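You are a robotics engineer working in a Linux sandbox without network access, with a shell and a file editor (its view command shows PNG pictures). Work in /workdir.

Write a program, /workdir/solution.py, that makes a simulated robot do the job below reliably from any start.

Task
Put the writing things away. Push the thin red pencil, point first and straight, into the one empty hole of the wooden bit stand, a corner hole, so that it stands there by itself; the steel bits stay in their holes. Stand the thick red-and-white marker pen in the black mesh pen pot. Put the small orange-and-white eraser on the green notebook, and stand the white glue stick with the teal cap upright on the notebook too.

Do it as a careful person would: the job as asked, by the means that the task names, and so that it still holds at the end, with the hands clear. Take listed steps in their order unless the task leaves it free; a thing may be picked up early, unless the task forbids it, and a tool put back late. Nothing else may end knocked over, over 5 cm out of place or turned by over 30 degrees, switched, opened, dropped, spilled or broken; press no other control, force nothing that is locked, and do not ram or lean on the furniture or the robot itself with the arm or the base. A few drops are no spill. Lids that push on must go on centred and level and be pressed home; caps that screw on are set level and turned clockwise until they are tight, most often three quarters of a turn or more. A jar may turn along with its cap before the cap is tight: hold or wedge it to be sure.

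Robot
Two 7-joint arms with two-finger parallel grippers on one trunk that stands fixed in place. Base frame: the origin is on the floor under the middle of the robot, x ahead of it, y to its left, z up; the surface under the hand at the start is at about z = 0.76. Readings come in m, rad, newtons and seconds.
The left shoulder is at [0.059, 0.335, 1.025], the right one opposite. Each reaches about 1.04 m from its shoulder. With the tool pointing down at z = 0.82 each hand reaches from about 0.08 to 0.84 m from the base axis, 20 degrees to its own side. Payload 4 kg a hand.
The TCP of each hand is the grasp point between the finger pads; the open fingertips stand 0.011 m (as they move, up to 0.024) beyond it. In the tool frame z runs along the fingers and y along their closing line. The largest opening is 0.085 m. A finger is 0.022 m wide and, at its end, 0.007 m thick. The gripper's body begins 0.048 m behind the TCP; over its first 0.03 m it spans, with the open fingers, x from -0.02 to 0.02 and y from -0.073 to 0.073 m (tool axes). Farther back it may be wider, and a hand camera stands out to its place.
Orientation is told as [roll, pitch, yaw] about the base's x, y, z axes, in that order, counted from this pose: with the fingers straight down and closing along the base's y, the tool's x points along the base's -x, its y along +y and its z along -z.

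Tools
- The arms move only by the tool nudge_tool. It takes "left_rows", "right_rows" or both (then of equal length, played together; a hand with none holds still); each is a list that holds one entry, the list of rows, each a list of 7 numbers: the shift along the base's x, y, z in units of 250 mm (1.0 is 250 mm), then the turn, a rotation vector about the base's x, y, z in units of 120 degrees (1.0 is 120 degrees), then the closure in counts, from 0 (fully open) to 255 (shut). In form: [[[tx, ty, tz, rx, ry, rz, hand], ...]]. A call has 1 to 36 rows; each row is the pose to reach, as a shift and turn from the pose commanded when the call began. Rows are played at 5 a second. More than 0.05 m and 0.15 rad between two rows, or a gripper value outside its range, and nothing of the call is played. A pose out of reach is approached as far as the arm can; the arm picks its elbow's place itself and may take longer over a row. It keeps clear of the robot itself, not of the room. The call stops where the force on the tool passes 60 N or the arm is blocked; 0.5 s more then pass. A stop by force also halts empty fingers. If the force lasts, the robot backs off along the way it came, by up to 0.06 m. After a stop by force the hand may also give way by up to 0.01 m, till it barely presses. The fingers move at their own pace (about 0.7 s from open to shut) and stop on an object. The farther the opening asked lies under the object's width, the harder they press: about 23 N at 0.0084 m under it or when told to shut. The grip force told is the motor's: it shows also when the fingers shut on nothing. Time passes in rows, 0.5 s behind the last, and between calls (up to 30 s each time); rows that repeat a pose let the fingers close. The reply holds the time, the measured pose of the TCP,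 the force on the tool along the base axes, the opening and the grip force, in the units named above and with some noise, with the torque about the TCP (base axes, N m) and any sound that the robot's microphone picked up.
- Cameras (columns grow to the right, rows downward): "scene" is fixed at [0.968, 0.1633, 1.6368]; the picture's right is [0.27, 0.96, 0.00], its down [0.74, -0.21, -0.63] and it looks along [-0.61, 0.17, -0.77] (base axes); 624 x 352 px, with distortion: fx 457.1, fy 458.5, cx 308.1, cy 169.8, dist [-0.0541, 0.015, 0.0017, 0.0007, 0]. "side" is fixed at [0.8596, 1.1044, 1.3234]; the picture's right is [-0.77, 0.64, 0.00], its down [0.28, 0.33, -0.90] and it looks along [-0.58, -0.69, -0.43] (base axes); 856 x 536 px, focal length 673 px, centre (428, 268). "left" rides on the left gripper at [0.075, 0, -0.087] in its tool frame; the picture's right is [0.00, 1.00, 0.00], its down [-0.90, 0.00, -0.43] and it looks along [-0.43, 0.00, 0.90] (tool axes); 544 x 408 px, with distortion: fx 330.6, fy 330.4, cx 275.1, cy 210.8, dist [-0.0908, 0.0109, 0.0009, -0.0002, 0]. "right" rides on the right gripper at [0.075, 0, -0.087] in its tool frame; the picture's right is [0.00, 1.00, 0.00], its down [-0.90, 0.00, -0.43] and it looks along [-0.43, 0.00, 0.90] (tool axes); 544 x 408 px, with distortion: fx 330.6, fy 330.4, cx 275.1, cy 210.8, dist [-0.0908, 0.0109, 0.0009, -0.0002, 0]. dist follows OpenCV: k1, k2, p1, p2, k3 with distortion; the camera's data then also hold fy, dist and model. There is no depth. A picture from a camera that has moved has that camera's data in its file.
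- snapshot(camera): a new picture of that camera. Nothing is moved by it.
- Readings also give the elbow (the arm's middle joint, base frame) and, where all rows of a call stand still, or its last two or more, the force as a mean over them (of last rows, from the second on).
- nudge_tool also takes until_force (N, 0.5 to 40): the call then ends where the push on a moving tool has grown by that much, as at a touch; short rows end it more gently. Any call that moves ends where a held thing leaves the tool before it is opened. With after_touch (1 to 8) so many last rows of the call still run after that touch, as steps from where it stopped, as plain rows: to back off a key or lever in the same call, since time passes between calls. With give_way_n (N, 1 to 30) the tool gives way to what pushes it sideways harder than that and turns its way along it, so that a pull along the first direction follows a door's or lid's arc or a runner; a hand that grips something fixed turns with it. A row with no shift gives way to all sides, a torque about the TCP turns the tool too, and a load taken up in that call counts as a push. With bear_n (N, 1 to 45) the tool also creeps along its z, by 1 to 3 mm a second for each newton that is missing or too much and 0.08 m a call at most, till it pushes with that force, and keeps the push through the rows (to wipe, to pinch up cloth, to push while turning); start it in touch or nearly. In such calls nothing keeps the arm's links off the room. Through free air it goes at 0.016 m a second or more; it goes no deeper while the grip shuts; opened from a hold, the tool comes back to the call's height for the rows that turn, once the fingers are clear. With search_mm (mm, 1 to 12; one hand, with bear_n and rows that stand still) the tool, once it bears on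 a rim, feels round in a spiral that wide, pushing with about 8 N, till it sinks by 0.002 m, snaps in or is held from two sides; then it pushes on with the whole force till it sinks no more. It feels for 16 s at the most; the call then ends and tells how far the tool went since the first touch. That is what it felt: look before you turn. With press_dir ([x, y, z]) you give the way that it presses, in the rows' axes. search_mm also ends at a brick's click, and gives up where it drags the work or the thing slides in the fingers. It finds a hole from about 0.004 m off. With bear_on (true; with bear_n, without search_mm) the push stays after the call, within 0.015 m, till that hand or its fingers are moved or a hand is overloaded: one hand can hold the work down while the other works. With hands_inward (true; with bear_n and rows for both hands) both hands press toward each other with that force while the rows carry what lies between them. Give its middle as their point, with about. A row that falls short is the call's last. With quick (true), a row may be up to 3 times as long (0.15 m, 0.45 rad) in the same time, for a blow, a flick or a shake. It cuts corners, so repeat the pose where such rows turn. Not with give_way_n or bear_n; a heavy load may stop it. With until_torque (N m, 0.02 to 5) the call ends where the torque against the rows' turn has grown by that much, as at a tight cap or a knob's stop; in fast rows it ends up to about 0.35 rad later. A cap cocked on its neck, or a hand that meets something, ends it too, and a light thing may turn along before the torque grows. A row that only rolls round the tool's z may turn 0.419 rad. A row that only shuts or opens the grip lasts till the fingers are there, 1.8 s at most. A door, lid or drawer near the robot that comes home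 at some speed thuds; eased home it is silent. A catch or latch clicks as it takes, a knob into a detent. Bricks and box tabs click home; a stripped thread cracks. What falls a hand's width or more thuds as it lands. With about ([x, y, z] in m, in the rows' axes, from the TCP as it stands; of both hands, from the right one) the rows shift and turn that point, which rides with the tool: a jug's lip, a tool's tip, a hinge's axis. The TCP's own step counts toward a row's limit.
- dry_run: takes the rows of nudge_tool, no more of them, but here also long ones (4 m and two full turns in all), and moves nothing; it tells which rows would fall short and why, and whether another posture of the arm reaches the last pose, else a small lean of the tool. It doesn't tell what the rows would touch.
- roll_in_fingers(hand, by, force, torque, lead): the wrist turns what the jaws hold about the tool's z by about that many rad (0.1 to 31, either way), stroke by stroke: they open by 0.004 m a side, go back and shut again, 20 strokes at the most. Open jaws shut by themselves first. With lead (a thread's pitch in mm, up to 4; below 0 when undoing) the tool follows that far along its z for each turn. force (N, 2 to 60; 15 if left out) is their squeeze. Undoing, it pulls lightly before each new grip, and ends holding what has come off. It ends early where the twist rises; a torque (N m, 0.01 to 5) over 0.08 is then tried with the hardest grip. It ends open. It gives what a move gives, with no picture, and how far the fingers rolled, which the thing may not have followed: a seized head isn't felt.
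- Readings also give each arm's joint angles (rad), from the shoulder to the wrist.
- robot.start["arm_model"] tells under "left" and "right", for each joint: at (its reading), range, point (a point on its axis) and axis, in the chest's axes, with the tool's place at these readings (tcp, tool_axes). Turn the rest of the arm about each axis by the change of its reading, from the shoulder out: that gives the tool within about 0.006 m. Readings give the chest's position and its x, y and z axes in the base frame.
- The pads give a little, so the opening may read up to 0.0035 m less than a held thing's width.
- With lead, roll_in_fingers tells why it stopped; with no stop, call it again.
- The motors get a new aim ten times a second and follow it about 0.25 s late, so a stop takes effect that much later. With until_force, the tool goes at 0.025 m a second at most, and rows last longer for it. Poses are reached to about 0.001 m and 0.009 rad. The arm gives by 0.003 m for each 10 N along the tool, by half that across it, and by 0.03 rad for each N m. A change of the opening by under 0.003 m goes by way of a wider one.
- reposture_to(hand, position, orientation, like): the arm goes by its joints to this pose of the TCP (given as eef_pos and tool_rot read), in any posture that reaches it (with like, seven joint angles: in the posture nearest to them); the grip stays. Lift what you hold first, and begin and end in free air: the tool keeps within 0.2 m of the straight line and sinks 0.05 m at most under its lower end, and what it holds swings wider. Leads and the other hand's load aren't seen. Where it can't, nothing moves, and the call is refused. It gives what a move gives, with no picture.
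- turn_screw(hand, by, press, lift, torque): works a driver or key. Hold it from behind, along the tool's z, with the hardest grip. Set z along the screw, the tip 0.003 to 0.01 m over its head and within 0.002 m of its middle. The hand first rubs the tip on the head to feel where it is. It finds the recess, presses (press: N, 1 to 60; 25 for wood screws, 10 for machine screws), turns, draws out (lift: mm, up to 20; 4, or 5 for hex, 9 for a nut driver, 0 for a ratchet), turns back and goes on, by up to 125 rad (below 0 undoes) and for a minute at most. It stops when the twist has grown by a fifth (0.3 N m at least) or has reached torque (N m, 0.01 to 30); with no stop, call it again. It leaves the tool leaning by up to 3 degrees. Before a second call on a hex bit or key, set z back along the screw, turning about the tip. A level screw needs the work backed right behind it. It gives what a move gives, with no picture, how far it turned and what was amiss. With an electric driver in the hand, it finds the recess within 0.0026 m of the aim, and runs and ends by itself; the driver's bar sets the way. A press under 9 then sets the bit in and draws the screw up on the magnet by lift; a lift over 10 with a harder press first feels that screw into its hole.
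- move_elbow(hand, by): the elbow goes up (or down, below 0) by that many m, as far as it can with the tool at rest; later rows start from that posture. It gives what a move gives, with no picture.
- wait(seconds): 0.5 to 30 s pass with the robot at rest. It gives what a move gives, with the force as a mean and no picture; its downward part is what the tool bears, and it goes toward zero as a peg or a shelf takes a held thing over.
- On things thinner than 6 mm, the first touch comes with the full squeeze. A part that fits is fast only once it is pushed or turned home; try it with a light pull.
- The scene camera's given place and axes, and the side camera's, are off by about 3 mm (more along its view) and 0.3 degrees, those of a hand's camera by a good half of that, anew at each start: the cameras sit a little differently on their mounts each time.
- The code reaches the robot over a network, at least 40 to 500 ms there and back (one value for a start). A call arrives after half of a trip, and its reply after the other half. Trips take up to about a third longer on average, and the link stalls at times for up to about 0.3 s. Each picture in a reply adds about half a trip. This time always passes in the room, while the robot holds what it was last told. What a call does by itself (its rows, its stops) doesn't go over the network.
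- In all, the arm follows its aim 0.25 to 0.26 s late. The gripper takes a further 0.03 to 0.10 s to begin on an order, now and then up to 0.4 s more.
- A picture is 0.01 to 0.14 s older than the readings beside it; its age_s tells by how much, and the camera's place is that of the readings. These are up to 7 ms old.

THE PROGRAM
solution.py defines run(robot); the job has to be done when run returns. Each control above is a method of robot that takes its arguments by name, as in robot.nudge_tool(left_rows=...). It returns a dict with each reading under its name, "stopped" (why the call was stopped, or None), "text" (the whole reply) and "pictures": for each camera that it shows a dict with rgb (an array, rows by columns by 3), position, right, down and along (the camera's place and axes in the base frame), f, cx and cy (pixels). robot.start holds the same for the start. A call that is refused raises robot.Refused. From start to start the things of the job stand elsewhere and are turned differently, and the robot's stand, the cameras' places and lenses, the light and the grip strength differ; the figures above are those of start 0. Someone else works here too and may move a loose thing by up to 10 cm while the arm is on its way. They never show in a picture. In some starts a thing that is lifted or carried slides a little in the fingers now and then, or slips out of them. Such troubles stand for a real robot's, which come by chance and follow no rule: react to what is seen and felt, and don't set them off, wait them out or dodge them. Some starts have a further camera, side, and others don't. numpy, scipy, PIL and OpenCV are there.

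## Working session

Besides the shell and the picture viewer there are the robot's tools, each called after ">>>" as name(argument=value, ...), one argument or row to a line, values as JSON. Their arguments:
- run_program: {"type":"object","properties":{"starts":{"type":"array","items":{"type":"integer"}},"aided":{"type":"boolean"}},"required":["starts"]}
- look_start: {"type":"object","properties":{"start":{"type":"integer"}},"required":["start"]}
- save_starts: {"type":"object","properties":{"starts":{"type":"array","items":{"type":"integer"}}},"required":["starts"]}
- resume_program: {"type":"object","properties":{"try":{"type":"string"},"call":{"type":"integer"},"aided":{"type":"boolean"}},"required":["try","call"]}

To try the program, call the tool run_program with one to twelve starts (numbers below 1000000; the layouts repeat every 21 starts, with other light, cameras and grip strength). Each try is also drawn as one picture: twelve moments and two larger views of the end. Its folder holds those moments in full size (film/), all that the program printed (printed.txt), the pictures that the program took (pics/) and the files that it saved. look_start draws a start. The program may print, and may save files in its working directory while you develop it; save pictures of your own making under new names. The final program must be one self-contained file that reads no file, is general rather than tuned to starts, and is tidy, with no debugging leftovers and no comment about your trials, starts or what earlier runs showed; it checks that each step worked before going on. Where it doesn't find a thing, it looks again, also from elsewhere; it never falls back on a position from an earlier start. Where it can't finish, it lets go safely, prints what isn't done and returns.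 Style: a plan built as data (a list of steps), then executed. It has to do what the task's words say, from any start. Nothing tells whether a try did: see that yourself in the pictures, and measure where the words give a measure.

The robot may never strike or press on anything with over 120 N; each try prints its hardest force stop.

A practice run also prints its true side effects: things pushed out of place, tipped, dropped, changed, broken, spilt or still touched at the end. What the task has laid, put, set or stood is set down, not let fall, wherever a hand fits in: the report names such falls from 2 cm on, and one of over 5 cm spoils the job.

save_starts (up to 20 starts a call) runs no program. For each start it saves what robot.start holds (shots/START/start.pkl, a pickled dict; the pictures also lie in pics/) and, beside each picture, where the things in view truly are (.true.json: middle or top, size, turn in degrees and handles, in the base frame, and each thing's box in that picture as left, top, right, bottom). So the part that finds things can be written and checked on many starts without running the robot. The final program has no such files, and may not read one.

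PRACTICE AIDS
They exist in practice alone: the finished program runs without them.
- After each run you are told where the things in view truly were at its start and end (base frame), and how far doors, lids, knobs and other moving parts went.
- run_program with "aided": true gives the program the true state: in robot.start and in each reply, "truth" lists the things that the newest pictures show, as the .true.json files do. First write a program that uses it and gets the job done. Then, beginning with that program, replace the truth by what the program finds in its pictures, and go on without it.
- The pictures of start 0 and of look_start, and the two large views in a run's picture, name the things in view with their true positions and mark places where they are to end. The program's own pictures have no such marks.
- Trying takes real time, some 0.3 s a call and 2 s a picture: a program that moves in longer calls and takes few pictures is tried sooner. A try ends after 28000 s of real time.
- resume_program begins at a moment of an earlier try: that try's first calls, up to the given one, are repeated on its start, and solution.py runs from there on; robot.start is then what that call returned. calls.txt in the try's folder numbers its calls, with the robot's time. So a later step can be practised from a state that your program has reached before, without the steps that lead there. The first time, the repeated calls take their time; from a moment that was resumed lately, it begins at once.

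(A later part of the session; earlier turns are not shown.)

```bash
cd /workdir && cat src/25_pot.py src/26_stand.py src/28_hand.py src/30_model.py
```

```text
def ring_strength(view, xs, ys, z, radius):
    """For each place of a grid, how clearly a level ring of this radius shows round it."""
    cell = xs[1] - xs[0]
    plane = np.stack([*np.meshgrid(xs, ys, indexing="ij"), np.full((len(xs), len(ys)), z)], -1)
    pixels = view.project(plane)
    shade = cv2.GaussianBlur(sample(cv2.GaussianBlur(view.shade, (0, 0), 0.7), pixels), (0, 0), 0.6)
    dull = 1 - np.max([view.colour[name] for name in ("red", "orange", "wood", "green", "teal")], axis=0)
    seen = cv2.erode(sample(view.open, pixels), np.ones((5, 5)))
    along_x, along_y = np.gradient(shade)
    weight = seen * sample(dull, pixels) / (along_x ** 2 + along_y ** 2 + 0.035 ** 2)
    offsets = np.arange(-int(radius / cell) - 4, int(radius / cell) + 5) * cell
    dx, dy = np.meshgrid(offsets, offsets, indexing="ij")
    ring = np.exp(-0.5 * ((np.hypot(dx, dy) - radius) / 0.0018) ** 2)
    ring, turn = ring / ring.sum(), 2 * np.arctan2(dy, dx)
    return (cv2.filter2D((along_x ** 2 - along_y ** 2) * weight, -1, ring * np.cos(turn), borderType=0)
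            + cv2.filter2D(2 * along_x * along_y * weight, -1, ring * np.sin(turn), borderType=0))


def find_pot(views, near=None, within=0.15, avoid=()):
    """The black pot hardly differs from the table; its rim and its foot show as rings."""
    height, cell = KINDS["pot"].size[0], 0.002
    if near is None:
        xs, ys = np.arange(0.15, 1.1, cell), np.arange(-0.9, 1.1, cell)
    else:
        xs, ys = (np.arange(c - within - 0.05, c + within + 0.05, cell) for c in near[:2])
    total = 0.0
    for view in views:
        rim = ring_strength(view, xs, ys, TABLE + height - 0.002, 0.0385)
        foot = ring_strength(view, xs, ys, TABLE + 0.003, 0.036)
        slack = np.ones((3, 3) if len(views) == 1 else (5, 5))
        strength = np.maximum(0.7 * rim + 0.3 * cv2.dilate(foot, np.ones((3, 3))), 0)
        total = total + cv2.GaussianBlur(cv2.dilate(strength, slack), (0, 0), 1.0)
    for place in avoid:
        total[np.hypot(xs[:, None] - place[0], ys - place[1]) < 0.04] = 0.0
    i, j = np.unravel_index(np.argmax(total), total.shape)
    return Thing("pot", np.array([xs[i], ys[j], TABLE + height / 2]), UP, float(total[i, j]))


def circle(radius, count=12):
    return radius * level(np.linspace(-np.pi, np.pi, count, endpoint=False))


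def disc(radius, step):
    """Points of a square grid within a circle."""
    points = step * grid(*[np.arange(-int(radius / step), int(radius / step) + 1)] * 2)
    return points[np.hypot(*points.T) <= radius]


def fit_holes(view, stand):
    """The stand placed more exactly by its pattern of holes; the score says how clear that is."""
    shade = cv2.GaussianBlur(view.shade, (0, 0), 1.0)
    inner = np.vstack([circle(0.0025, 6), [0.003 * UP, 0.006 * UP]])

    def score(params):
        along = level(params[:, 2])
        frames = np.stack([along, np.cross(UP, along), np.broadcast_to(UP, along.shape)], 1)
        centres = np.column_stack([params[:, :2], np.full(len(params), stand.centre[2])])
        holes = (centres[:, None] + HOLES @ frames)[:, :, None]
        around = view.project(holes + circle(0.009, 8))
        contrast = np.median(sample(shade, around), -1) - sample(shade, view.project(holes + inner)).mean(-1)
        seen = sample(view.open, around).min(-1)
        return (seen * np.tanh(contrast / 0.5) * sample(view.colour["wood"], around).mean(-1) + (1 - seen) * 0.2).mean(-1)

    shifts = grid(np.arange(-0.03, 0.031, 0.003), np.arange(-0.012, 0.013, 0.003), (-0.06, 0.0, 0.06))
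    guesses = np.column_stack([stand.point(shifts * [1, 1, 0])[:, :2], stand.yaw + shifts[:, 2]])
    params, clarity = climb(score, guesses[np.argmax(score(guesses))], [0.001, 0.001, 0.02], shrinks=3)
    return Thing("stand", np.append(params[:2], stand.centre[2]), level(params[2]), clarity)


def emptiness(view, holes):
    """For each hole, how brown it is inside: an empty one shows wood, the others steel."""
    pixels = view.project(holes[:, None] + np.vstack([circle(0.0012, 6) + z * UP for z in (0.0, 0.002, 0.004)]))
    red, blue = (sample(view.rgb[..., channel].astype(np.float32), pixels).sum(1) for channel in (0, 2))
    return (red - blue) / (red + blue + 1)


def centre_hole(view, hole):
    """The middle of the dark disc nearest to where the hole is thought to be, and its contrast."""
    offsets = np.arange(-0.0075, 0.0076, 0.0003)
    places = hole + grid(offsets, offsets, (0.0,))
    inside, outside = (sample(view.shade, view.project(places[:, None] + circle(radius, 24)))
                       for radius in (0.003, 0.005))
    contrast = np.tanh((outside - inside) / 0.5).mean(1)
    return places[np.argmax(contrast)], float(contrast.max())


def edge(positions, profile):
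    """Where a profile falls most steeply."""
    fall = profile[:-8] - profile[8:]
    return np.average(positions[4:-4], weights=np.maximum(fall - 0.4 * fall.max(), 1e-9))


def paint_ends(view, centre, axis):
    """Where the rear and the front end of the pencil's paint seem to be, measured from where the
    pencil is thought to be: two distances along it and two beside it (NaN where unseen)."""
    across = unit(np.cross(axis, view.eye - centre))
    image = view.rgb.astype(np.float32) @ np.float32([1, -2, 1])

    def redness(lengths, sides, toward=0.0):
        points = lengths[..., None] * axis + sides[..., None] * across + toward * np.cross(across, axis)
        return sample(image, view.project(centre + points))

    sides, stations = np.arange(-0.012, 0.0121, 0.0001), np.linspace(-0.04, 0.05, 10)
    middles = []
    for station in stations:
        profile = redness(station + np.linspace(-0.005, 0.005, 15)[:, None], sides).mean(0)
        middle = sides[np.argmax(np.convolve(profile, np.ones(75), "same"))]
        borders = [middle + outward * np.arange(0.0017, 0.006, 0.0001) for outward in (-1, 1)]
        middles.append(np.mean([edge(border, np.interp(border, sides, profile)) for border in borders]))
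    slope, offset = theilslopes(middles, stations, method="joint")[:2]

    def spine(lengths):
        band = offset + slope * lengths[:, None] + np.linspace(-0.0015, 0.0015, 7)
        return redness(lengths[:, None], band, 0.0036).mean(1)

    def end_of(inner, outer):
        outward = np.sign(outer - inner)
        lengths = np.arange(inner, outer, 0.0005 * outward)
        last = np.argmax(np.cumsum(ramp(spine(lengths), 12, 32) - 0.5))
        window = lengths[last] + outward * np.arange(-0.0045, 0.0026, 0.0001)
        return edge(window, spine(window)) if 4 < last < len(lengths) - 4 else np.nan

    front = end_of(0.02, 0.12)
    rear = np.nan if np.isnan(front) else end_of(front - 0.122, front - 0.152)
    return np.array([rear, front]), offset + slope * np.array([front - PAINT_LENGTH, front])


def find_standing(view, name, foot, play, lean, ways_up):
    """The best fit of a rod whose foot is within `play` of a place and whose slope is at most `lean`."""
    kind, fits = KINDS[name], []
    feet, slopes = disc(play, 0.014), disc(lean, 0.7 * kind.size[1] / kind.size[0])
    guesses = np.array([[*place, *slope] for place in feet for slope in slopes])
    for way_up in ways_up:
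        def poses(params):
            axes = unit(np.column_stack([params[:, 2:], np.ones(len(params))]))
            return foot + params[:, :2] @ np.eye(2, 3) + axes * kind.size[0] / 2, way_up * axes

        def score(params):
            allowed = (np.hypot(*params[:, :2].T) <= play) & (np.hypot(*params[:, 2:].T) <= lean)
            return view.match(kind, *poses(params)) * allowed

        steps = kind.size[1] * np.array([0.22, 0.22, 2.0, 2.0])
        params, quality = climb(score, guesses[np.argmax(score(guesses))], steps, shrinks=3)
        fits.append(Thing(name, *(value[0] for value in poses(params[None])), quality))
    return max(fits, key=lambda fit: fit.score)


def find_in_pot(view, pot):
    return find_standing(view, "marker", np.append(pot.centre[:2], TABLE + POT_FLOOR), 0.036, 0.7, (1, -1))


def find_in_hole(view, floor):
    return find_standing(view, "pencil", floor, 0.007, 0.55, (-1,))

# ---------------------------------------------------------------- the hand

MAX_OPENING = 0.085
PAD_HALF_WIDTH = 0.011
CAMERA = np.array([0.075, 0.0, -0.087])
CLEAR_SIGHT = np.array([-0.2, 0.0, 0.98])


def tool_frame(yaw, tilt):
    """Tool axes (columns) with a level closing line. The camera's side faces `yaw`; with
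    `tilt` above 0 the fingers point that way too and the camera is on top."""
    yaw, tilt = np.broadcast_arrays(yaw, tilt)
    ahead, tilt = level(yaw), tilt[..., None]
    x, z = np.cos(tilt) * ahead + np.sin(tilt) * UP, np.sin(tilt) * ahead - np.cos(tilt) * UP
    return np.stack([x, np.cross(z, x), z], -1)


def fingertip(opening):
    """How far the fingertips stand beyond the TCP."""
    return float(np.interp(opening, [0.0, 0.018, 0.031, 0.045, 0.065, 0.085],
                           [0.0243, 0.0242, 0.0234, 0.0218, 0.0177, 0.011]))


def finger_corners(opening):
    """Corner sets, in the tool frame, of the parts of the fingers that the hand's camera sees."""
    tip, gap = fingertip(opening), opening / 2
    pad = grid((-0.012, 0.012), (gap - 0.001, gap + 0.009), (tip + 0.001, tip - 0.04))
    joint = grid((-0.014, 0.014), (gap, gap + 0.018), (tip - 0.028, tip - 0.06))
    link = np.vstack([grid((-0.015, 0.015), (gap + 0.012, gap + 0.026), (tip - 0.038,)),
                      grid((-0.02, 0.02), (0.004, 0.075), (-0.055,))])
    return [part * [1, side, 1] for part in (pad, joint, link) for side in (-1, 1)]


def hand_balls(opening):
    """Balls (x, y, z, radius) in the tool frame that enclose the hand up to the wrist."""
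    tip, gap = fingertip(opening), opening / 2
    finger = np.array([[0, gap + 0.001, tip - 0.010, 0.010], [0, gap + 0.003, tip - 0.028, 0.012],
                       [0, gap + 0.015, tip - 0.050, 0.016], [0, gap / 2 + 0.034, -0.060, 0.020]])
    body = [[0, 0, -0.088, 0.040], [0, 0, -0.130, 0.045], [0, 0, -0.170, 0.055], [0, 0, -0.220, 0.050],
            [0, 0, -0.265, 0.050], [0, 0, -0.310, 0.060], [0.083, 0, -0.100, 0.028], [-0.048, 0, -0.110, 0.030]]
    return np.vstack([finger, finger * [1, -1, 1, 1], body])


def pose_of(position, yaw, tilt):
    """Poses are rows of five numbers: the TCP's place, yaw and tilt."""
    position, yaw, tilt = np.asarray(position, float), np.asarray(yaw, float), np.asarray(tilt, float)
    return np.stack(np.broadcast_arrays(*np.moveaxis(position, -1, 0), yaw, tilt), -1)


def axes_of(poses):
    return tool_frame(poses[..., 3], poses[..., 4])


def pose_with(local, at, yaw, tilt):
    """The pose(s) that bring a point of the tool frame to the place `at`."""
    return pose_of(at - tool_frame(yaw, tilt) @ np.asarray(local, float), yaw, tilt)


def moved(poses, up=0.0, back=0.0, aside=0.0, across=0.0):
    """Poses raised, drawn back along the fingers, or shifted level toward the camera's side
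    or along the closing line."""
    shift = up * UP + axes_of(poses) @ [0.0, across, -back] + aside * level(poses[..., 3])
    return pose_of(poses[..., :3] + shift, poses[..., 3], poses[..., 4])


def looking_at(point, yaw, tilt, distance):
    """The pose(s) from which the hand's camera sees a point clear of the fingers."""
    return pose_with(CAMERA + distance * CLEAR_SIGHT, point, yaw, tilt)


@dataclass
class Load:
    """What a hand holds, in the tool frame. `down` is to point down when it is put away."""
    name: str
    centre: np.ndarray
    axis: np.ndarray
    down: np.ndarray
    width: float

    @property
    def foot(self):
        return self.centre + self.down * KINDS[self.name].size[0 if abs(self.down @ self.axis) > 0.7 else 2] / 2

    @property
    def tilt(self):
        """The tool's tilt at which it is the right way up."""
        return float(np.arctan2(-self.down[0], self.down[2]))

    def balls(self):
        length, width, _ = KINDS[self.name].size
        spine = self.centre + np.linspace(-1, 1, 5)[:, None] * self.axis * (length - width) / 2
        return np.column_stack([spine, np.full(5, width / 2)])

    def corners(self):
        balls = self.balls()
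        return (balls[[0, -1], None, :3] + grid(*[(-1, 1)] * 3) * (balls[0, 3] + 0.001)).reshape(-1, 3)


# ---------------------------------------------------------------- choosing poses and routes

UPPER_ARM, FOREARM, WRIST_TO_TCP = 0.4208, 0.3143, 0.3095
JOINT_SIGNS = {"left": np.array([-1, 1, 1, 1, 1, 1, 1]), "right": np.array([1, 1, -1, 1, -1, 1, -1])}
# Lowest and highest angles: shoulder swing (outward), elbow, forearm roll, wrist, tool roll.
EASY = np.array([[-0.8, 0.6, -1.8, 0.5, -2.4], [1.8, 2.2, 1.8, 1.7, 2.4]])
UTMOST = np.array([[-1.5, 0.2, -2.8, 0.12, -3.4], [2.4, 2.5, 2.8, 1.98, 3.4]])
RULED_OUT = 100.0           # costs are counted in seconds; this much means "not this way"
SPEED, TURN_SPEED = 0.22, 0.66
CRUISE = TABLE + 0.11       # on the way, hand and load stay above this ...
BERTH = 0.03                # ... and this far from every known thing
YAWS = np.linspace(-np.pi, np.pi, 24, endpoint=False)


def posture(shoulder, poses):
    """Joint angles, elbow and wrist of the arm with its elbow up."""
    axes = axes_of(poses)
    wrist = poses[..., :3] - WRIST_TO_TCP * axes[..., 2]
    way = wrist - shoulder
    reach = np.linalg.norm(way, axis=-1)
    cosine = (reach ** 2 - UPPER_ARM ** 2 - FOREARM ** 2) / (2 * UPPER_ARM * FOREARM)
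    bend = np.arccos(np.clip(cosine, -1, 1)) - np.maximum(cosine - 1, 0)
    swing = np.arctan2(way[..., 1], way[..., 0])
    lean = np.arccos(way[..., 2] / reach) - np.arctan2(FOREARM * np.sin(bend), UPPER_ARM + FOREARM * np.cos(bend))
    forearm = tool_frame(swing, np.pi - lean - bend) * [-1, -1, 1]
    hand = np.swapaxes(forearm, -1, -2) @ axes * [-1, -1, 1]
    angles = [swing, lean, np.zeros_like(lean), bend, np.arctan2(hand[..., 1, 2], hand[..., 0, 2]),
              np.arccos(np.clip(hand[..., 2, 2], -1, 1)), np.arctan2(hand[..., 2, 1], -hand[..., 2, 0])]
    return np.stack(angles, -1), wrist - FOREARM * forearm[..., 2], wrist


def strain(shoulder, angles):
    """The cost of postures near the ends of the joints' ranges."""
    angles = angles[..., [0, 3, 4, 5, 6]] * [np.sign(shoulder[1]), 1, 1, 1, 1]
    excess = np.maximum(((angles[..., None, :] - EASY) / (UTMOST - EASY)).max(-2), 0)
    return (5 * excess ** 2 + RULED_OUT * ramp(excess, 1.0, 1.1)).sum(-1)


def placed(shoulder, poses, balls):
    """Middles and radii of the tool's balls and of the forearm's at these poses."""
    _, elbow, wrist = posture(shoulder, poses)
    middles = poses[..., None, :3] + balls[:, :3] @ np.swapaxes(axes_of(poses), -1, -2)
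    forearm = wrist[..., None, :] + np.array([[0.25], [0.5], [0.75]]) * (elbow - wrist)[..., None, :]
    return np.concatenate([middles, forearm], -2), np.append(balls[:, 3], [0.055] * 3)


def posts_of(thing):
    """Upright cylinders (x, y, radius, top) that enclose a thing."""
    length, width, _ = thing.kind.size
    if thing.upright:
        return [[*thing.centre[:2], thing.kind.sway + (width + length * thing.slope) / 2, thing.top]]
    if thing.name == "notebook":
        return [[*thing.point([x, y, 0])[:2], 0.038, thing.top] for x, y in grid((-0.072, 0, 0.072), (-0.043, 0.043))]
    along = np.linspace(-1, 1, int(length / 0.03) + 1) * (length - width) / 2
    top = thing.top + (BIT_HEIGHT if thing.name == "stand" else 0.0)
    return [[*(thing.centre + x * thing.axis)[:2], 0.55 * width, top] for x in along]


def gaps(middles, radii, posts):
    """Each ball's distance from the nearest post."""
    beside = np.hypot(middles[..., :1] - posts[:, 0], middles[..., 1:2] - posts[:, 1]) - posts[:, 2]
    above = middles[..., 2:] - posts[:, 3]
    outside = np.hypot(np.maximum(beside, 0), np.maximum(above, 0))
    return (outside + np.minimum(np.maximum(beside, above), 0)).min(-1) - radii


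def pose_cost(shoulder, poses, balls, posts):
    """The cost of poses that strain the arm or bring it close to things."""
    gap = gaps(*placed(shoulder, poses, balls), posts).min(-1)
    return (strain(shoulder, posture(shoulder, poses)[0])
            + 10 * ramp(gap, BERTH, 0.0) ** 2 + RULED_OUT * ramp(gap, 0.002, -0.004))


def duration(steps):
    """How long the arm takes for these changes of pose."""
    return np.maximum(np.linalg.norm(steps[..., :3], axis=-1) / SPEED,
                      np.linalg.norm(steps[..., 3:], axis=-1) / TURN_SPEED)


def nearest_turn(poses, start):
    """The same poses with their yaw counted the short way round from `start`."""
    return pose_of(poses[..., :3], start[..., 3] + wrap(poses[..., 3] - start[..., 3]), poses[..., 4])


def wound(shoulder, poses, start, roll=None):
    """The same poses with their yaw counted the way round that the last joint, now at `roll`,
    can go from `start`."""
    before, after = posture(shoulder, start)[0], posture(shoulder, poses)[0]
    roll = before[6] if roll is None else roll + wrap(before[6] - roll)
    nearest = roll + wrap(after[..., 6] - roll)
    turn = after[..., 0] - before[0] + roll - np.where(np.abs(nearest) < 3.25, nearest, after[..., 6])
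    return nearest_turn(poses, pose_of(poses[..., :3], start[3] + turn, 0.0))


def route_cost(shoulder, roll, routes, balls, posts):
    """The cost of routes of equally many corners; `roll` is the last joint's present angle."""
    steps = np.diff(routes, axis=1)
    share = np.linspace(0, 1, 12, endpoint=False)[:, None]
    poses = (routes[:, :-1, None] + share * steps[:, :, None]).reshape(len(routes), -1, 5)
    poses = np.concatenate([poses, routes[:, -1:]], 1)
    angles = np.unwrap(posture(shoulder, poses)[0], axis=1)
    angles[..., 6] += 2 * np.pi * np.round((roll - angles[:, :1, 6]) / (2 * np.pi))
    strains = strain(shoulder, angles)
    middles, radii = placed(shoulder, poses, balls)
    gap, height = gaps(middles, radii, posts), middles[..., 2] - radii
    least_gap, least_height = BERTH, CRUISE
    for end in (slice(0, 1), slice(-1, None)):
        away = middles - middles[:, end]
        least_gap = np.minimum(least_gap, gap[:, end] - 0.002 + 0.25 * np.linalg.norm(away, axis=-1))
        least_height = np.minimum(least_height, height[:, end] - 0.004 + 0.7 * np.linalg.norm(away[..., :2], axis=-1))
    closeness = np.maximum(least_gap - gap, 0).max((1, 2)) + 0.4 * np.maximum(least_height - height, 0).max((1, 2))
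    length = duration(steps).sum(1) + 2 * np.linalg.norm(steps[..., :3], axis=-1).sum(1)
    return length + np.maximum(strains.max(1) - strains[:, 0], strains[:, -1]) + RULED_OUT * closeness / 0.015


def best_route(start, goal, cost):
    """Bends the straight way at two corners for as long as that lowers its cost."""
    rng = np.random.default_rng(0)
    route = np.linspace(start, goal, 4)
    raised = np.array([[start, moved(start, up=up), moved(goal, up=max(start[2] + up - goal[2], 0)), goal]
                       for up in (0.03, 0.06, 0.1, 0.15, 0.2, 0.26)])
    trials = np.concatenate([route[None], raised])
    for spread in (1.0, 1.0, 0.7, 0.7, 0.5, 0.5, 0.3, 0.3, 0.2):
        costs = cost(trials)
        route = trials[np.argmin(costs)]
        trials = np.repeat(route[None], 40, 0)
        changes = rng.normal(size=(36, 2, 5)) * (rng.random((36, 2, 5)) < 0.3)
        trials[4:, 1:3] += changes * spread * [0.05, 0.05, 0.07, 0.6, 0.4]
        trials[1:4] += np.array([0.15, 0.4, 1.0])[:, None, None] * (np.linspace(start, goal, 4) - route)
    return route, float(costs.min())
```

```bash
cd /workdir && cat src/40_arm.py src/50_desk.py
```

```text
# ---------------------------------------------------------------- moving

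ROW_TIME = 0.2
ROW_UNITS = np.repeat([0.25, np.radians(120)], 3)
TOOL_AT_REST = np.diag([-1.0, 1.0, -1.0])   # the tool's axes at roll, pitch and yaw 0
SHUT = 0.0
TOUCH = 3.0                                 # newtons


def spread_along(corners, shares):
    """Poses at these shares of the time that a route takes."""
    times = np.append(0, np.cumsum(duration(np.diff(corners, axis=0)) + 1e-6))
    return np.column_stack([np.interp(shares * times[-1], times, values) for values in corners.T])


class Arm:
    """One arm with its hand and camera."""

    def __init__(self, robot, hand):
        self.robot, self.hand, self.reading = robot, hand, robot.start
        chest = np.array(robot.start["chest position"])
        base = np.array(robot.start["arm_model"][hand]["point"][0])
        self.shoulder = chest + [base[0], base[1], 0.0] @ np.array(robot.start["chest axes"])
        self.opening = MAX_OPENING
        self.load = None

    def read(self, name):
        return np.array(self.reading[f"{self.hand}_{name}"], float)

    @property
    def position(self):
        return self.read("eef_pos")

    @property
    def axes(self):
        return Rotation.from_euler("xyz", self.read("tool_rot")).as_matrix() @ TOOL_AT_REST

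    @property
    def pose(self):
        axes = self.axes
        return pose_of(self.position, np.arctan2(axes[0, 1], -axes[1, 1]), np.arctan2(axes[2, 0], -axes[2, 2]))

    @property
    def roll(self):
        return JOINT_SIGNS[self.hand][6] * self.read("joint angles")[6]

    def in_room(self, local):
        return self.position + np.asarray(local) @ self.axes.T

    def in_tool(self, point):
        return (point - self.position) @ self.axes

    def is_at(self, pose, distance, angle):
        miss = nearest_turn(pose, self.pose) - self.pose
        return np.linalg.norm(miss[:3]) < distance and np.linalg.norm(miss[3:]) < angle

    def balls(self):
        if self.load is None:
            return hand_balls(self.opening)
        return np.vstack([hand_balls(self.load.width), self.load.balls()])

    def view(self, picture=None):
        """What the hand's camera sees past the fingers and their load."""
        picture = picture or self.robot.snapshot(camera=self.hand)["pictures"][self.hand]
        covered = finger_corners(float(self.read("width"))) + ([self.load.corners()] if self.load else [])
        return View(picture, [self.in_room(corners) for corners in covered])

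    def changes(self, poses):
        """The shifts and turns that lead through these poses; the turns may grow past half a circle."""
        turns = Rotation.from_matrix(axes_of(poses) @ self.axes.T).as_rotvec()
        for before, turn in zip(turns, turns[1:]):
            if np.linalg.norm(turn - before) > np.pi:
                turn -= 2 * np.pi * unit(turn)
        return np.hstack([poses[:, :3] - self.position, turns])

    def rows(self, changes):
        closure = min(round((MAX_OPENING - self.opening) * 3000), 255)
        return {f"{self.hand}_rows": [[[*row, closure] for row in (changes / ROW_UNITS).tolist()]]}

    def call(self, control, **arguments):
        """Makes a move, checks that the load is still there and tells whether the move was stopped."""
        try:
            self.reading = control(**arguments)
        except self.robot.Refused as refusal:
            raise Setback(f"a move was refused: {refusal}") from None
        if self.load and self.read("width") < 0.55 * self.load.width:
            name, self.load = self.load.name, None
            raise Slipped(f"the {name} slipped out of the fingers")
        return bool(self.reading["stopped"])

    def nudge(self, changes, **options):
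        return self.call(self.robot.nudge_tool, **self.rows(changes), **options)

    def corners(self, poses):
        corners = np.array([self.pose, *poses])
        corners[:, 3] = np.unwrap(corners[:, 3])
        return corners

    def follow(self, *poses):
        """Goes through these poses in straight lines, starting and ending gently."""
        corners = self.corners(poses)
        count = int(np.ceil(duration(np.diff(corners, axis=0)).sum() / ROW_TIME - 1.4))
        pace = np.array([0.5] + [1.0] * max(count, 0) + [0.65, 0.3, 0.08])
        way = spread_along(corners, np.cumsum(pace) / pace.sum())
        turned = np.linalg.norm(np.diff(way[:, 3:], axis=0), axis=1).sum()
        for part in np.array_split(way, max(len(way) // 36, int(turned / 2.8)) + 1):
            if self.nudge(self.changes(part)):
                raise Setback(f"the {self.hand} arm was stopped on its way")
        if not self.is_at(corners[-1], 0.008, 0.05):
            raise Setback(f"the {self.hand} arm fell short of its goal")

    def lower(self, pose, step):
        """Goes down to a pose in small steps, first lining up with it, and tells whether it met something."""
        drop = self.position[2] - pose[2]
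        count = int(np.clip(np.ceil(drop / step), 1, 35))
        way = np.array([moved(pose, up=drop * share) for share in np.linspace(1, 0, count + 1)])
        return self.nudge(self.changes(way), until_force=TOUCH)

    def edge(self, shift, turn=(0.0, 0.0, 0.0), about=None):
        """Makes a small shift, and a small turn (a rotation vector) about a point."""
        options = {} if about is None else {"about": (about - self.position).tolist()}
        self.nudge(np.outer([0.3, 0.6, 0.85, 1.0, 1.0], [*shift, *turn]), **options)

    def shift(self, *shifts):
        """Goes slowly through these small shifts from where it is."""
        corners = np.vstack([np.zeros(3), *shifts])
        way = np.vstack([*(np.linspace(a, b, 4)[1:] for a, b in zip(corners, corners[1:])), corners[-1]])
        self.nudge(np.hstack([way, np.zeros_like(way)]))

    def set_fingers(self, opening):
        self.opening = opening
        self.nudge(np.zeros((1, 6)))

    def reaches(self, *poses):
        """Asks the robot whether the arm can go through these poses from where it is."""
        way = spread_along(self.corners(poses), np.linspace(0, 1, 37)[1:])
        try:
            return "fall short" not in self.robot.dry_run(**self.rows(self.changes(way)))["text"]
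        except self.robot.Refused:
            return False

    def travel(self, goal, posts, then=()):
        """Goes round the posts to a pose from which the poses `then` can be reached.
        Tells whether there was such a way."""
        start, balls, roll = self.pose, self.balls(), self.roll
        route, cost = best_route(start, wound(self.shoulder, goal, start, roll),
                                 lambda routes: route_cost(self.shoulder, roll, routes, balls, posts))
        way = spread_along(route, np.linspace(0, 1, 61)[1:])
        if cost > RULED_OUT or not self.reaches(*way, *then):
            return False
        self.follow(*way)
        return True

    def unwind(self):
        """Rises as far as it can, then goes by the joints into an easy posture in front of the shoulder."""
        easy = pose_of([self.shoulder[0] + 0.4, self.shoulder[1], TABLE + 0.42], 0.0, 0.0)
        raised = moved(self.pose, up=max(easy[2] - self.position[2], 0.0))
        inward = pose_of((raised[:3] + easy[:3]) / 2, *raised[3:])
        with suppress(Setback):
            self.follow(moved(self.pose, up=0.6 * (raised[2] - self.position[2])), inward)
        if self.position[2] > easy[2] - 0.08:
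            self.call(self.robot.reposture_to, hand=self.hand, position=easy[:3].tolist(),
                      orientation=Rotation.from_matrix(axes_of(easy) @ TOOL_AT_REST).as_euler("xyz").tolist(),
                      like=(JOINT_SIGNS[self.hand] * posture(self.shoulder, easy)[0]).tolist())


# ---------------------------------------------------------------- knowing where things are

SURE = {"pot": 0.45, **{name: 0.76 for name in KINDS if name != "pot"}}    # scores that settle a close look
CHANGE_OF_HAND = 8.0
VANTAGES = ((0.45, 0.3), (0.45, 0.75), (0.8, 0.45), (0.8, 0.0), (0.45, -0.1), (0.5, -0.5))


class Desk:
    """The robot's two arms and all that it knows about the things on the table."""

    def __init__(self, robot):
        self.robot = robot
        self.arms = {hand: Arm(robot, hand) for hand in HANDS}
        self.arm = None         # the one at work
        self.things = {}
        self.sure = set()       # seen well by a hand's camera
        self.put_away = set()
        self.last_seen = {}
        self.mistaken = {name: [] for name in KINDS}
        self.hole = None        # the empty one, in the stand's own frame
        self.failed = []        # (hand, pose) that could not be reached or did not work
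        self.taken_with = None  # the grip in which the load was picked up from where it lay
        self.pencil_floor = None    # where the pencil's point was left in the hole
        self.watch = None       # follows the pencil while it is held
        pictures = robot.start["pictures"]
        self.fixed_cameras = [camera for camera in pictures if camera not in HANDS]
        for hand, arm in self.arms.items():
            self.notice(arm.view(pictures[hand]), KINDS)
        self.survey([self.arms[camera].view(picture) if camera in HANDS else View(picture)
                     for camera, picture in pictures.items()], [name for name in KINDS if name not in self.sure])

    def posts(self, *without):
        """All that is to be kept clear of, the robot's own columns included."""
        columns = [[*arm.shoulder[:2], 0.06, arm.shoulder[2] + 0.06] for arm in self.arms.values()]
        return np.array([[0.0, 0.0, 0.05, 2.0], *columns,
                         *(post for name, thing in self.things.items() if name not in without
                           for post in posts_of(thing))])

    def sight(self, view, name, near=None):
        """The best fit of a thing that is still about, standing or lying, on the table or the notebook."""
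        avoid = self.mistaken[name] if near is None else ()
        if name == "pot":
            return find_pot([view], near, avoid=avoid)
        fits = [find(view, name, TABLE, upright, near, avoid=avoid) for upright in ((1, 0) if name == "glue" else (0,))]
        if name == "pencil" and self.pencil_floor is not None:
            fits.append(find_in_hole(view, self.pencil_floor))
        fit = max(filter(None, fits), key=lambda fit: fit.score + 0.12 * fit.upright, default=None)
        notebook = self.things.get("notebook")
        on_table = fit and fit.foot < TABLE + 0.001 and name not in ("notebook", "stand")
        if on_table and notebook and notebook.inset(fit.centre) > 0:
            return find(view, name, notebook.top, int(fit.upright), fit.centre, 0.06)
        return fit

    def believe(self, thing):
        old = self.things.get(thing.name)
        if thing.name in ("stand", "notebook") and old and thing.axis @ old.axis < 0:
            thing = replace(thing, axis=-thing.axis)
        self.things[thing.name] = thing
        self.last_seen[thing.name] = thing.centre

    def forget(self, name):
        self.things.pop(name, None)
        self.sure.discard(name)
        self.put_away.discard(name)
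        if name == "stand":
            self.hole = None

    def notice(self, view, names):
        """Takes in those of these things that a hand's camera shows whole and beyond doubt."""
        for name in names:
            known = self.things.get(name)
            if known and view.shows(outline_of(known)) < 0.9 or name == "stand" and self.hole is not None:
                continue
            fit = self.sight(view, name, known and known.centre)
            if fit and fit.score > SURE[name] + (0.0 if known else 0.08) and view.shows(outline_of(fit)) > 0.9:
                self.believe(fit)
                self.sure.add(name)

    def survey(self, views, names):
        """Takes for each thing the place that most of these pictures agree on."""
        for name in names:
            if name == "pot":
                pot = find_pot(views, avoid=self.mistaken[name])
                fits = [pot] if pot.score > 0.25 * len(views) ** 0.7 else []
            else:
                fits = [fit for fit in (self.sight(view, name) for view in views) if fit and fit.score > FOUND + 0.05]
            if fits:
                self.believe(max(fits, key=lambda fit: fit.score + sum(
                    other.score - FOUND for other in fits if apart(fit.centre, other.centre) < 0.04)))

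    def fixed_views(self):
        return [View(self.robot.snapshot(camera=camera)["pictures"][camera]) for camera in self.fixed_cameras]

    def search(self, name):
        """Yields sets of pictures that may show a thing: first with no move, then from where it last
        was, then from all over the table."""
        if self.arm:
            yield [self.arm.view()]
        yield self.fixed_views()
        if name in self.last_seen:
            self.look_at(self.last_seen[name], 0.42)
            yield [self.arm.view()]
        for place in VANTAGES:
            self.look_at(np.array([*place, TABLE]), 0.42)
            yield [self.arm.view()]

    def locate(self, name, sure=False):
        """A thing's place. If it isn't known, it is looked for."""
        pictures = self.search(name)
        while True:
            if name in self.things and sure and name not in self.sure:
                self.look_at(self.things[name].centre, 0.3)
                if not self.look_again(name):
                    self.mistaken[name].append(self.last_seen[name])
            if name in self.things:
                return self.things[name]
            views = next(pictures, None)
            if views is None:
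                self.mistaken[name].clear()
                raise Setback(f"the {name} is nowhere to be seen")
            self.survey(views, [name])

    def look_again(self, name, others=True):
        """Looks for a thing near its known place with the working hand; forgets it if it isn't there."""
        view = self.arm.view()
        fit = self.sight(view, name, self.things[name].centre)
        hidden = 1 - view.shows(outline_of(fit)) if fit else 1.0
        if hidden > 0.6 or fit.score < SURE[name] * (1 - (1.0 if name == "pot" else 0.25) * hidden):
            self.forget(name)
            return None
        self.believe(fit)
        self.sure.add(name)
        if others:
            self.notice(view, [other for other in self.things if other != name and other not in self.put_away])
        return view

    def effort(self, hand, poses):
        """The cost of getting a hand to these poses, and of trying again what has failed."""
        arm = self.arms[hand]
        cost = duration(wound(arm.shoulder, poses, arm.pose, arm.roll) - arm.pose)
        if self.arm and hand != self.arm.hand:
            cost = cost + CHANGE_OF_HAND
        for failed_hand, pose in self.failed:
            if failed_hand == hand:
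                cost = cost + 15 * ramp(duration(nearest_turn(poses, pose) - pose), 0.9, 0.0)
        return cost

    def use(self, hand):
        """Sets one arm to work, after parking the other."""
        if self.arm is not self.arms[hand]:
            self.park(self.arms[HANDS[1 - HANDS.index(hand)]])
            self.arm = self.arms[hand]
        return self.arm

    def pose_costs(self, arm, poses):
        return pose_cost(arm.shoulder, poses, arm.balls(), self.posts())

    def park(self, arm):
        place = arm.shoulder + [0.17, 0.45 * np.sign(arm.shoulder[1]), 0.03]
        if np.linalg.norm(arm.position - place) > 0.02:
            poses = pose_of(place, YAWS, 0.0)
            self.go(arm, poses, self.pose_costs(arm, poses))

    def go(self, arm, poses, costs=0.0, then=lambda choice: ()):
        """Takes an arm to the cheapest of these poses that it can reach; `then` gives the poses
        that it must be able to go on to from there."""
        poses = np.atleast_2d(poses)
        for attempt in range(5):
            if attempt == 3:
                arm.unwind()
            choice = np.argmin(costs + self.effort(arm.hand, poses))
            if arm.travel(poses[choice], self.posts(), then(choice)):
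                return
            self.failed.append((arm.hand, poses[choice]))
        raise Setback(f"the {arm.hand} arm finds no way there")

    def look_at(self, point, distance, tilts=(0.0, 0.2, 0.45, 0.7, 0.9)):
        """Brings a hand's camera to the most convenient of these views of a point."""
        poses = looking_at(point, *grid(YAWS, tilts).T, distance)
        hands = [self.arm.hand] if self.arm and self.arm.load else HANDS
        costs = {hand: self.pose_costs(self.arms[hand], poses) + 2 * poses[:, 4] for hand in hands}
        hand = min(hands, key=lambda hand: np.min(costs[hand] + self.effort(hand, poses)))
        self.go(self.use(hand), poses, costs[hand])
```

```bash
cd /workdir && cat src/60_take.py src/80_plan.py
```

```text
# ---------------------------------------------------------------- picking up

PLAYS = ((0.026, 0.0), (0.014, 4.0))    # how much wider than a thing the fingers open, and the dislike of that
RELEASE = 0.02                          # the same when they let go
THIN = 0.01                             # thinner things are pinched with the fingertips on the table
REAR_IN_SIGHT = 0.041                   # how far behind the pinch the camera sees a held pencil


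@dataclass
class Grip:
    pose: np.ndarray
    load: Load
    dislike: float
    opening: float = MAX_OPENING
    hand: str = ""


def grip_on(thing, pose, down, width, dislike):
    axes = axes_of(pose)
    return Grip(pose, Load(thing.name, (thing.centre - pose[:3]) @ axes, thing.axis @ axes, down @ axes, width), dislike)


def low_pinch(point, support, yaw, tilt, width):
    """The pose in which the pads pinch over `point` with their lowest corner just above the support."""
    tip = fingertip(width)
    pose = pose_with([-PAD_HALF_WIDTH * min(tilt / 0.7, 1.0), 0.0, tip], point, yaw, tilt)
    pose[2] = support + 0.001 + tip * np.cos(tilt) + PAD_HALF_WIDTH * np.sin(tilt)
    return pose


def in_hole(thing):
    return thing.name == "pencil" and thing.upright


def grips_on(thing, step):
    """All the ways to take a thing. A rod that lies is taken with the fingers slanting toward
    the end that is to go down; slanting as much the other way then stands it up."""
    length, width, _ = thing.kind.size
    if in_hole(thing):
        pinch = thing.centre + (length / 2 - step.holds[0][0]) * thing.axis
        poses = [pose_with([-0.007, 0, 0.02], pinch, yaw, slant - np.arctan2(-thing.axis[2], level(yaw) @ thing.axis))
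                 for yaw in thing.yaw + YAWS for slant in (0.61, 0.785, 0.96)]
        return [grip_on(thing, pose, thing.axis, width, 0.0) for pose in poses if abs(thing.axis @ axes_of(pose)[:, 1]) < 0.06]
    if thing.upright:
        pinch = thing.centre + (step.holds[0][0] - length / 2) * UP
        return [grip_on(thing, pose_with([0, 0, 0.008], pinch, yaw, tilt), -UP, width, 3 * tilt)
                for yaw, tilt in grid(YAWS, (0.0, 0.35, 0.7, 0.95))]
    if not step.ends:
        return [grip_on(thing, low_pinch(thing.centre, thing.foot, thing.yaw + quarter * np.pi / 2, tilt, span),
                        -UP, span, 3 * tilt + 60 * span)
                for quarter, span in enumerate((width, length, width, length)) for tilt in (0.0, 0.3, 0.6, 0.85)]
    grips = []
    for end, (reach, tilt, dislike) in itertools.product(step.ends, step.holds):
        down = end * thing.axis
        pinch = thing.centre + (length / 2 - reach) * down
        pose = low_pinch(pinch, thing.foot, np.arctan2(down[1], down[0]), tilt, width)
        grips.append(grip_on(thing, pose, down, width, dislike))
    return grips


def puts_for(desk, step, hand, load):
    """All the poses in which a hand could put its load away, and their costs."""
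    spots = step.spots(desk, step)
    yaws = np.tile(YAWS + desk.things[step.target].yaw, len(spots))
    feet, dislike = np.repeat(spots[:, :3], len(YAWS), 0), np.repeat(spots[:, 3], len(YAWS))
    poses = pose_with(load.foot, feet, yaws, load.tilt)
    shoulder, posts = desk.arms[hand].shoulder, desk.posts(step.thing, step.target)
    balls = np.vstack([hand_balls(min(load.width + RELEASE, MAX_OPENING)), load.balls()])
    costs = np.max([pose_cost(shoulder, stage, balls, posts)
                    for stage in (poses, moved(poses, *step.hover), moved(poses, back=0.08))], axis=0)
    if step.target == "stand":
        costs += 5 * ramp(level(yaws) @ outward(desk), -0.2, -0.7) + 8 * np.sin(2 * (yaws - desk.things["stand"].yaw)) ** 2
    return poses, costs + dislike


def best_grip(desk, step, thing):
    """The hand and grip that make taking a thing and putting it away easiest, and their cost."""
    grips = [replace(grip, opening=min(grip.load.width + play, MAX_OPENING), dislike=grip.dislike + dislike)
             for grip in grips_on(thing, step) for play, dislike in PLAYS]
    poses = np.array([grip.pose for grip in grips])
    posts = desk.posts(thing.name, *(["notebook"] if thing.foot > TABLE + 0.005 else []))
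    choices = []
    for hand in [desk.taken_with.hand] if in_hole(thing) else HANDS:
        arm, puts = desk.arms[hand], {}
        for grip, effort in zip(grips, desk.effort(hand, poses)):
            key = (round(grip.load.tilt, 2), round(grip.load.foot[2], 3), grip.load.width)
            if key not in puts:
                put_poses, put_costs = puts_for(desk, step, hand, grip.load)
                best = np.argsort(put_costs)[:80]
                puts[key] = put_poses[best], put_costs[best]
            put_poses, put_costs = puts[key]
            stages = np.array([grip.pose, moved(grip.pose, up=0.06)])
            cost = (grip.dislike + pose_cost(arm.shoulder, stages, hand_balls(grip.opening), posts).max()
                    + np.min(put_costs + duration(wound(arm.shoulder, put_poses, grip.pose) - grip.pose)))
            choices.append((cost + min(effort, RULED_OUT / 2), replace(grip, hand=hand), cost))
    return min(choices, key=lambda choice: choice[0])[1:]


def approach(thing, grip):
    """Poses from which to look at a thing, their dislike, and the pose from which to reach for it."""
    if in_hole(thing):
        return moved(grip.pose[None], back=0.15), 0.0, moved(grip.pose, back=0.07)
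    tilts = np.array([-0.2, 0.0, 0.2, 0.45, 0.7, 0.9])
    return (looking_at(thing.centre, grip.pose[3], tilts, 0.25 + thing.height / 2), 2 * np.abs(tilts - grip.pose[4]),
            moved(grip.pose, up=thing.top + 0.037 - grip.pose[2]))


def line_up(desk, step):
    """Brings open fingers right before a thing, following it if it is moved, and gives the grip."""
    settled = False
    for _ in range(10):
        thing = desk.locate(step.thing)
        grip, cost = best_grip(desk, step, thing)
        if cost > RULED_OUT and step.thing in desk.sure:
            raise Setback(f"no grip on the {step.thing} serves")
        arm = desk.use(grip.hand)
        arm.opening = grip.opening
        views, dislike, ready = approach(thing, grip)
        if settled and arm.is_at(ready, 0.008, 0.1):
            return grip
        try:
            if settled:
                desk.go(arm, ready, then=lambda choice: [grip.pose])
            else:
                desk.go(arm, views, desk.pose_costs(arm, views) + dislike,
                        then=lambda choice: [ready, grip.pose] if cost < RULED_OUT else [])
        except Setback:
            desk.failed.append((arm.hand, grip.pose))
            raise
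        seen = desk.look_again(step.thing, others=not settled)
        settled = bool(seen) and apart(thing.centre, desk.things[step.thing].centre) < (0.015 if settled else 0.05)
    raise Setback(f"the {step.thing} doesn't stay where it was seen")


class PencilWatch:
    """Follows how the pencil slides and swings between the pads, by comparing the ends of its
    paint with a picture taken while it still lay level on the table."""

    def __init__(self, arm):
        self.arm, self.first, self.swing = arm, arm.load, 0.0
        self.along = np.nan_to_num(self.measure(arm.view())[0], nan=PAINT_END)
        if not abs(np.diff(self.along)[0] - PAINT_LENGTH) < 0.004:
            self.along[0] = self.along[1] - PAINT_LENGTH

    def measure(self, view):
        return paint_ends(view, self.arm.in_room(self.first.centre), self.arm.axes @ self.first.axis)

    def update(self, view):
        centre, axis = self.first.centre, self.first.axis
        along, beside = self.measure(view)
        if np.isnan(along[1]):
            return
        across = unit(np.cross(axis, CAMERA - centre))
        toward = np.cross(across, axis)
        pinch = ([-PAD_HALF_WIDTH, 0.0, fingertip(self.first.width)] - centre) @ axis
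        levers = (along - (CAMERA - centre) @ axis) * (along - pinch) / ((CAMERA - centre) @ toward)
        swing = np.diff(along - self.along)[0] / np.diff(levers)[0]
        if along[0] > pinch - REAR_IN_SIGHT and abs(swing) < 0.2:
            self.swing = swing
        reach = along[1] - levers[1] * self.swing - pinch
        front = centre + (pinch + reach) * axis + reach * self.swing * toward + beside[1] * across
        axis = unit(axis + self.swing * toward + np.diff(beside)[0] / PAINT_LENGTH * across)
        self.arm.load = replace(self.first, centre=front - PAINT_END * axis, axis=axis, down=axis)


def take(desk, step):
    """Picks a thing up and lifts it a little."""
    grip = line_up(desk, step)
    arm, thing = desk.arm, desk.things[step.thing]
    desk.failed.append((arm.hand, grip.pose))
    if in_hole(thing):
        arm.follow(grip.pose)
    elif grip.load.width < THIN:
        arm.lower(moved(grip.pose, up=-0.006), step=0.003)
    else:
        arm.lower(moved(grip.pose, up=0.001), step=0.005)
    if arm.position[2] > grip.pose[2] + 0.004:
        raise Setback(f"the fingers met something on their way down to the {step.thing}")
    arm.set_fingers(SHUT)
    width = float(arm.read("width"))
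    desk.forget(step.thing)
    if not 0.45 * min(thing.kind.size) < width < grip.load.width + 0.005:
        arm.set_fingers(grip.opening)
        raise Setback(f"the fingers missed the {step.thing}")
    desk.failed.pop()
    to_tool = arm.axes.T @ tool_frame(arm.pose[3], grip.pose[4])
    arm.load = Load(thing.name, arm.in_tool(thing.centre) * [1, 0, 1],
                    to_tool @ grip.load.axis, to_tool @ grip.load.down, width)
    if in_hole(thing):
        pull_out(desk)
        return take(desk, step)
    desk.taken_with = replace(grip, pose=arm.pose)
    if thing.name == "pencil":
        desk.watch = PencilWatch(arm)
    arm.follow(moved(arm.pose, up=0.04))


# ---------------------------------------------------------------- the plan

@dataclass(frozen=True)
class Step:
    words: str
    thing: str
    target: str
    spots: object           # gives the places (x, y, z, dislike) for the thing's foot
    put: object
    check: object           # gives the thing if a picture shows it put away
    hover: tuple            # up, back, aside and across from the end pose: there the target is looked at again
    ends: tuple = ()        # the ends (along its x) that may go down; none if it is laid flat
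    holds: tuple = ()       # ways to grip it: distance from that end, the fingers' slant, dislike


PLAN = [
    Step("push the pencil into the empty hole of the bit stand", "pencil", "stand",
         hole_spots, push_in, pencil_stands, hover=(0.037, 0.0, 0.05, 0.018), ends=(1,),
         holds=((0.12, 0.785, 0), (0.138, 0.785, 3), (0.12, 0.61, 6), (0.09, 0.785, 25), (0.09, 0.61, 30))),
    Step("stand the marker in the pen pot", "marker", "pot",
         pot_spots, set_down, marker_stands, hover=(0.12, 0.0, 0.1), ends=(-1, 1),
         holds=((0.118, 0.785, 0), (0.118, 0.61, 3), (0.116, 0.45, 7))),
    Step("put the eraser on the notebook", "eraser", "notebook",
         notebook_spots, set_down, on_notebook("eraser", False), hover=(0.03, 0.19)),
    Step("stand the glue stick on the notebook", "glue", "notebook",
         notebook_spots, set_down, on_notebook("glue", True), hover=(0.03, 0.17), ends=(-1,),
         holds=((0.066, 0.785, 0), (0.075, 0.61, 5))),
]
TRIES = 6       # at each step ...
ROUNDS = 2      # ... in each round through what is left of the plan


def prepare(desk, step):
    """Makes sure that a step's target is known."""
    desk.locate(step.target)
    if step.target == "stand" and desk.hole is None:
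        find_empty_hole(desk)


def confirm(desk, step, views):
    """Tells whether these pictures, or else a close look from the side, show a step's result."""
    if step.thing not in desk.things:
        return False
    fit = next(filter(None, (step.check(desk, view) for view in views)), None)
    if not fit:
        with suppress(Setback):
            desk.look_at(desk.things[step.thing].centre, 0.33, tilts=(-0.75, -0.55))
            fit = step.check(desk, desk.arm.view())
    if fit:
        desk.believe(fit)
        desk.put_away.add(step.thing)
    else:
        desk.forget(step.thing)
    return bool(fit)


def recover(desk, step, setback, give_up):
    """Gets the hand clear after a setback; to give up, it also sets its load down."""
    arm = desk.arm
    try:
        if isinstance(setback, Slipped):
            desk.last_seen[step.thing] = np.append(arm.position[:2], TABLE)
            arm.set_fingers(0.03)
        if arm and arm.position[2] < TABLE + 0.25:
            arm.follow(moved(arm.pose, up=0.06) if arm.load else moved(arm.pose, back=0.07, up=0.02))
        if arm and arm.load and give_up:
            put_back(desk)
    except Setback as second:
        print(f"  and {second}")


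def carry_out(desk, step):
    desk.failed.clear()
    for attempt in range(TRIES):
        try:
            if not (desk.arm and desk.arm.load):
                prepare(desk, step)
                desk.locate("pot", sure=True)
                take(desk, step)
            step.put(desk, step)
            if confirm(desk, step, [desk.arm.view()]):
                return
            print(f"  the {step.thing} isn't where it belongs")
        except Setback as setback:
            print(f"  {setback}")
            recover(desk, step, setback, give_up=attempt % 2 == 1)


def still_to_do(desk):
    """Draws the hand clear and looks at the whole job once more."""
    with suppress(Setback):
        desk.park(desk.arm)
    views = desk.fixed_views()
    return [step for step in PLAN if step.thing not in desk.put_away or not confirm(desk, step, views)]


def run(robot):
    desk, steps = Desk(robot), PLAN
    for _ in range(ROUNDS):
        for step in steps:
            carry_out(desk, step)
        steps = still_to_do(desk)
        if not steps:
            break
    with suppress(Setback):
        desk.park(desk.arm)
    for step in steps:
        print(f"NOT DONE: {step.words}")
```

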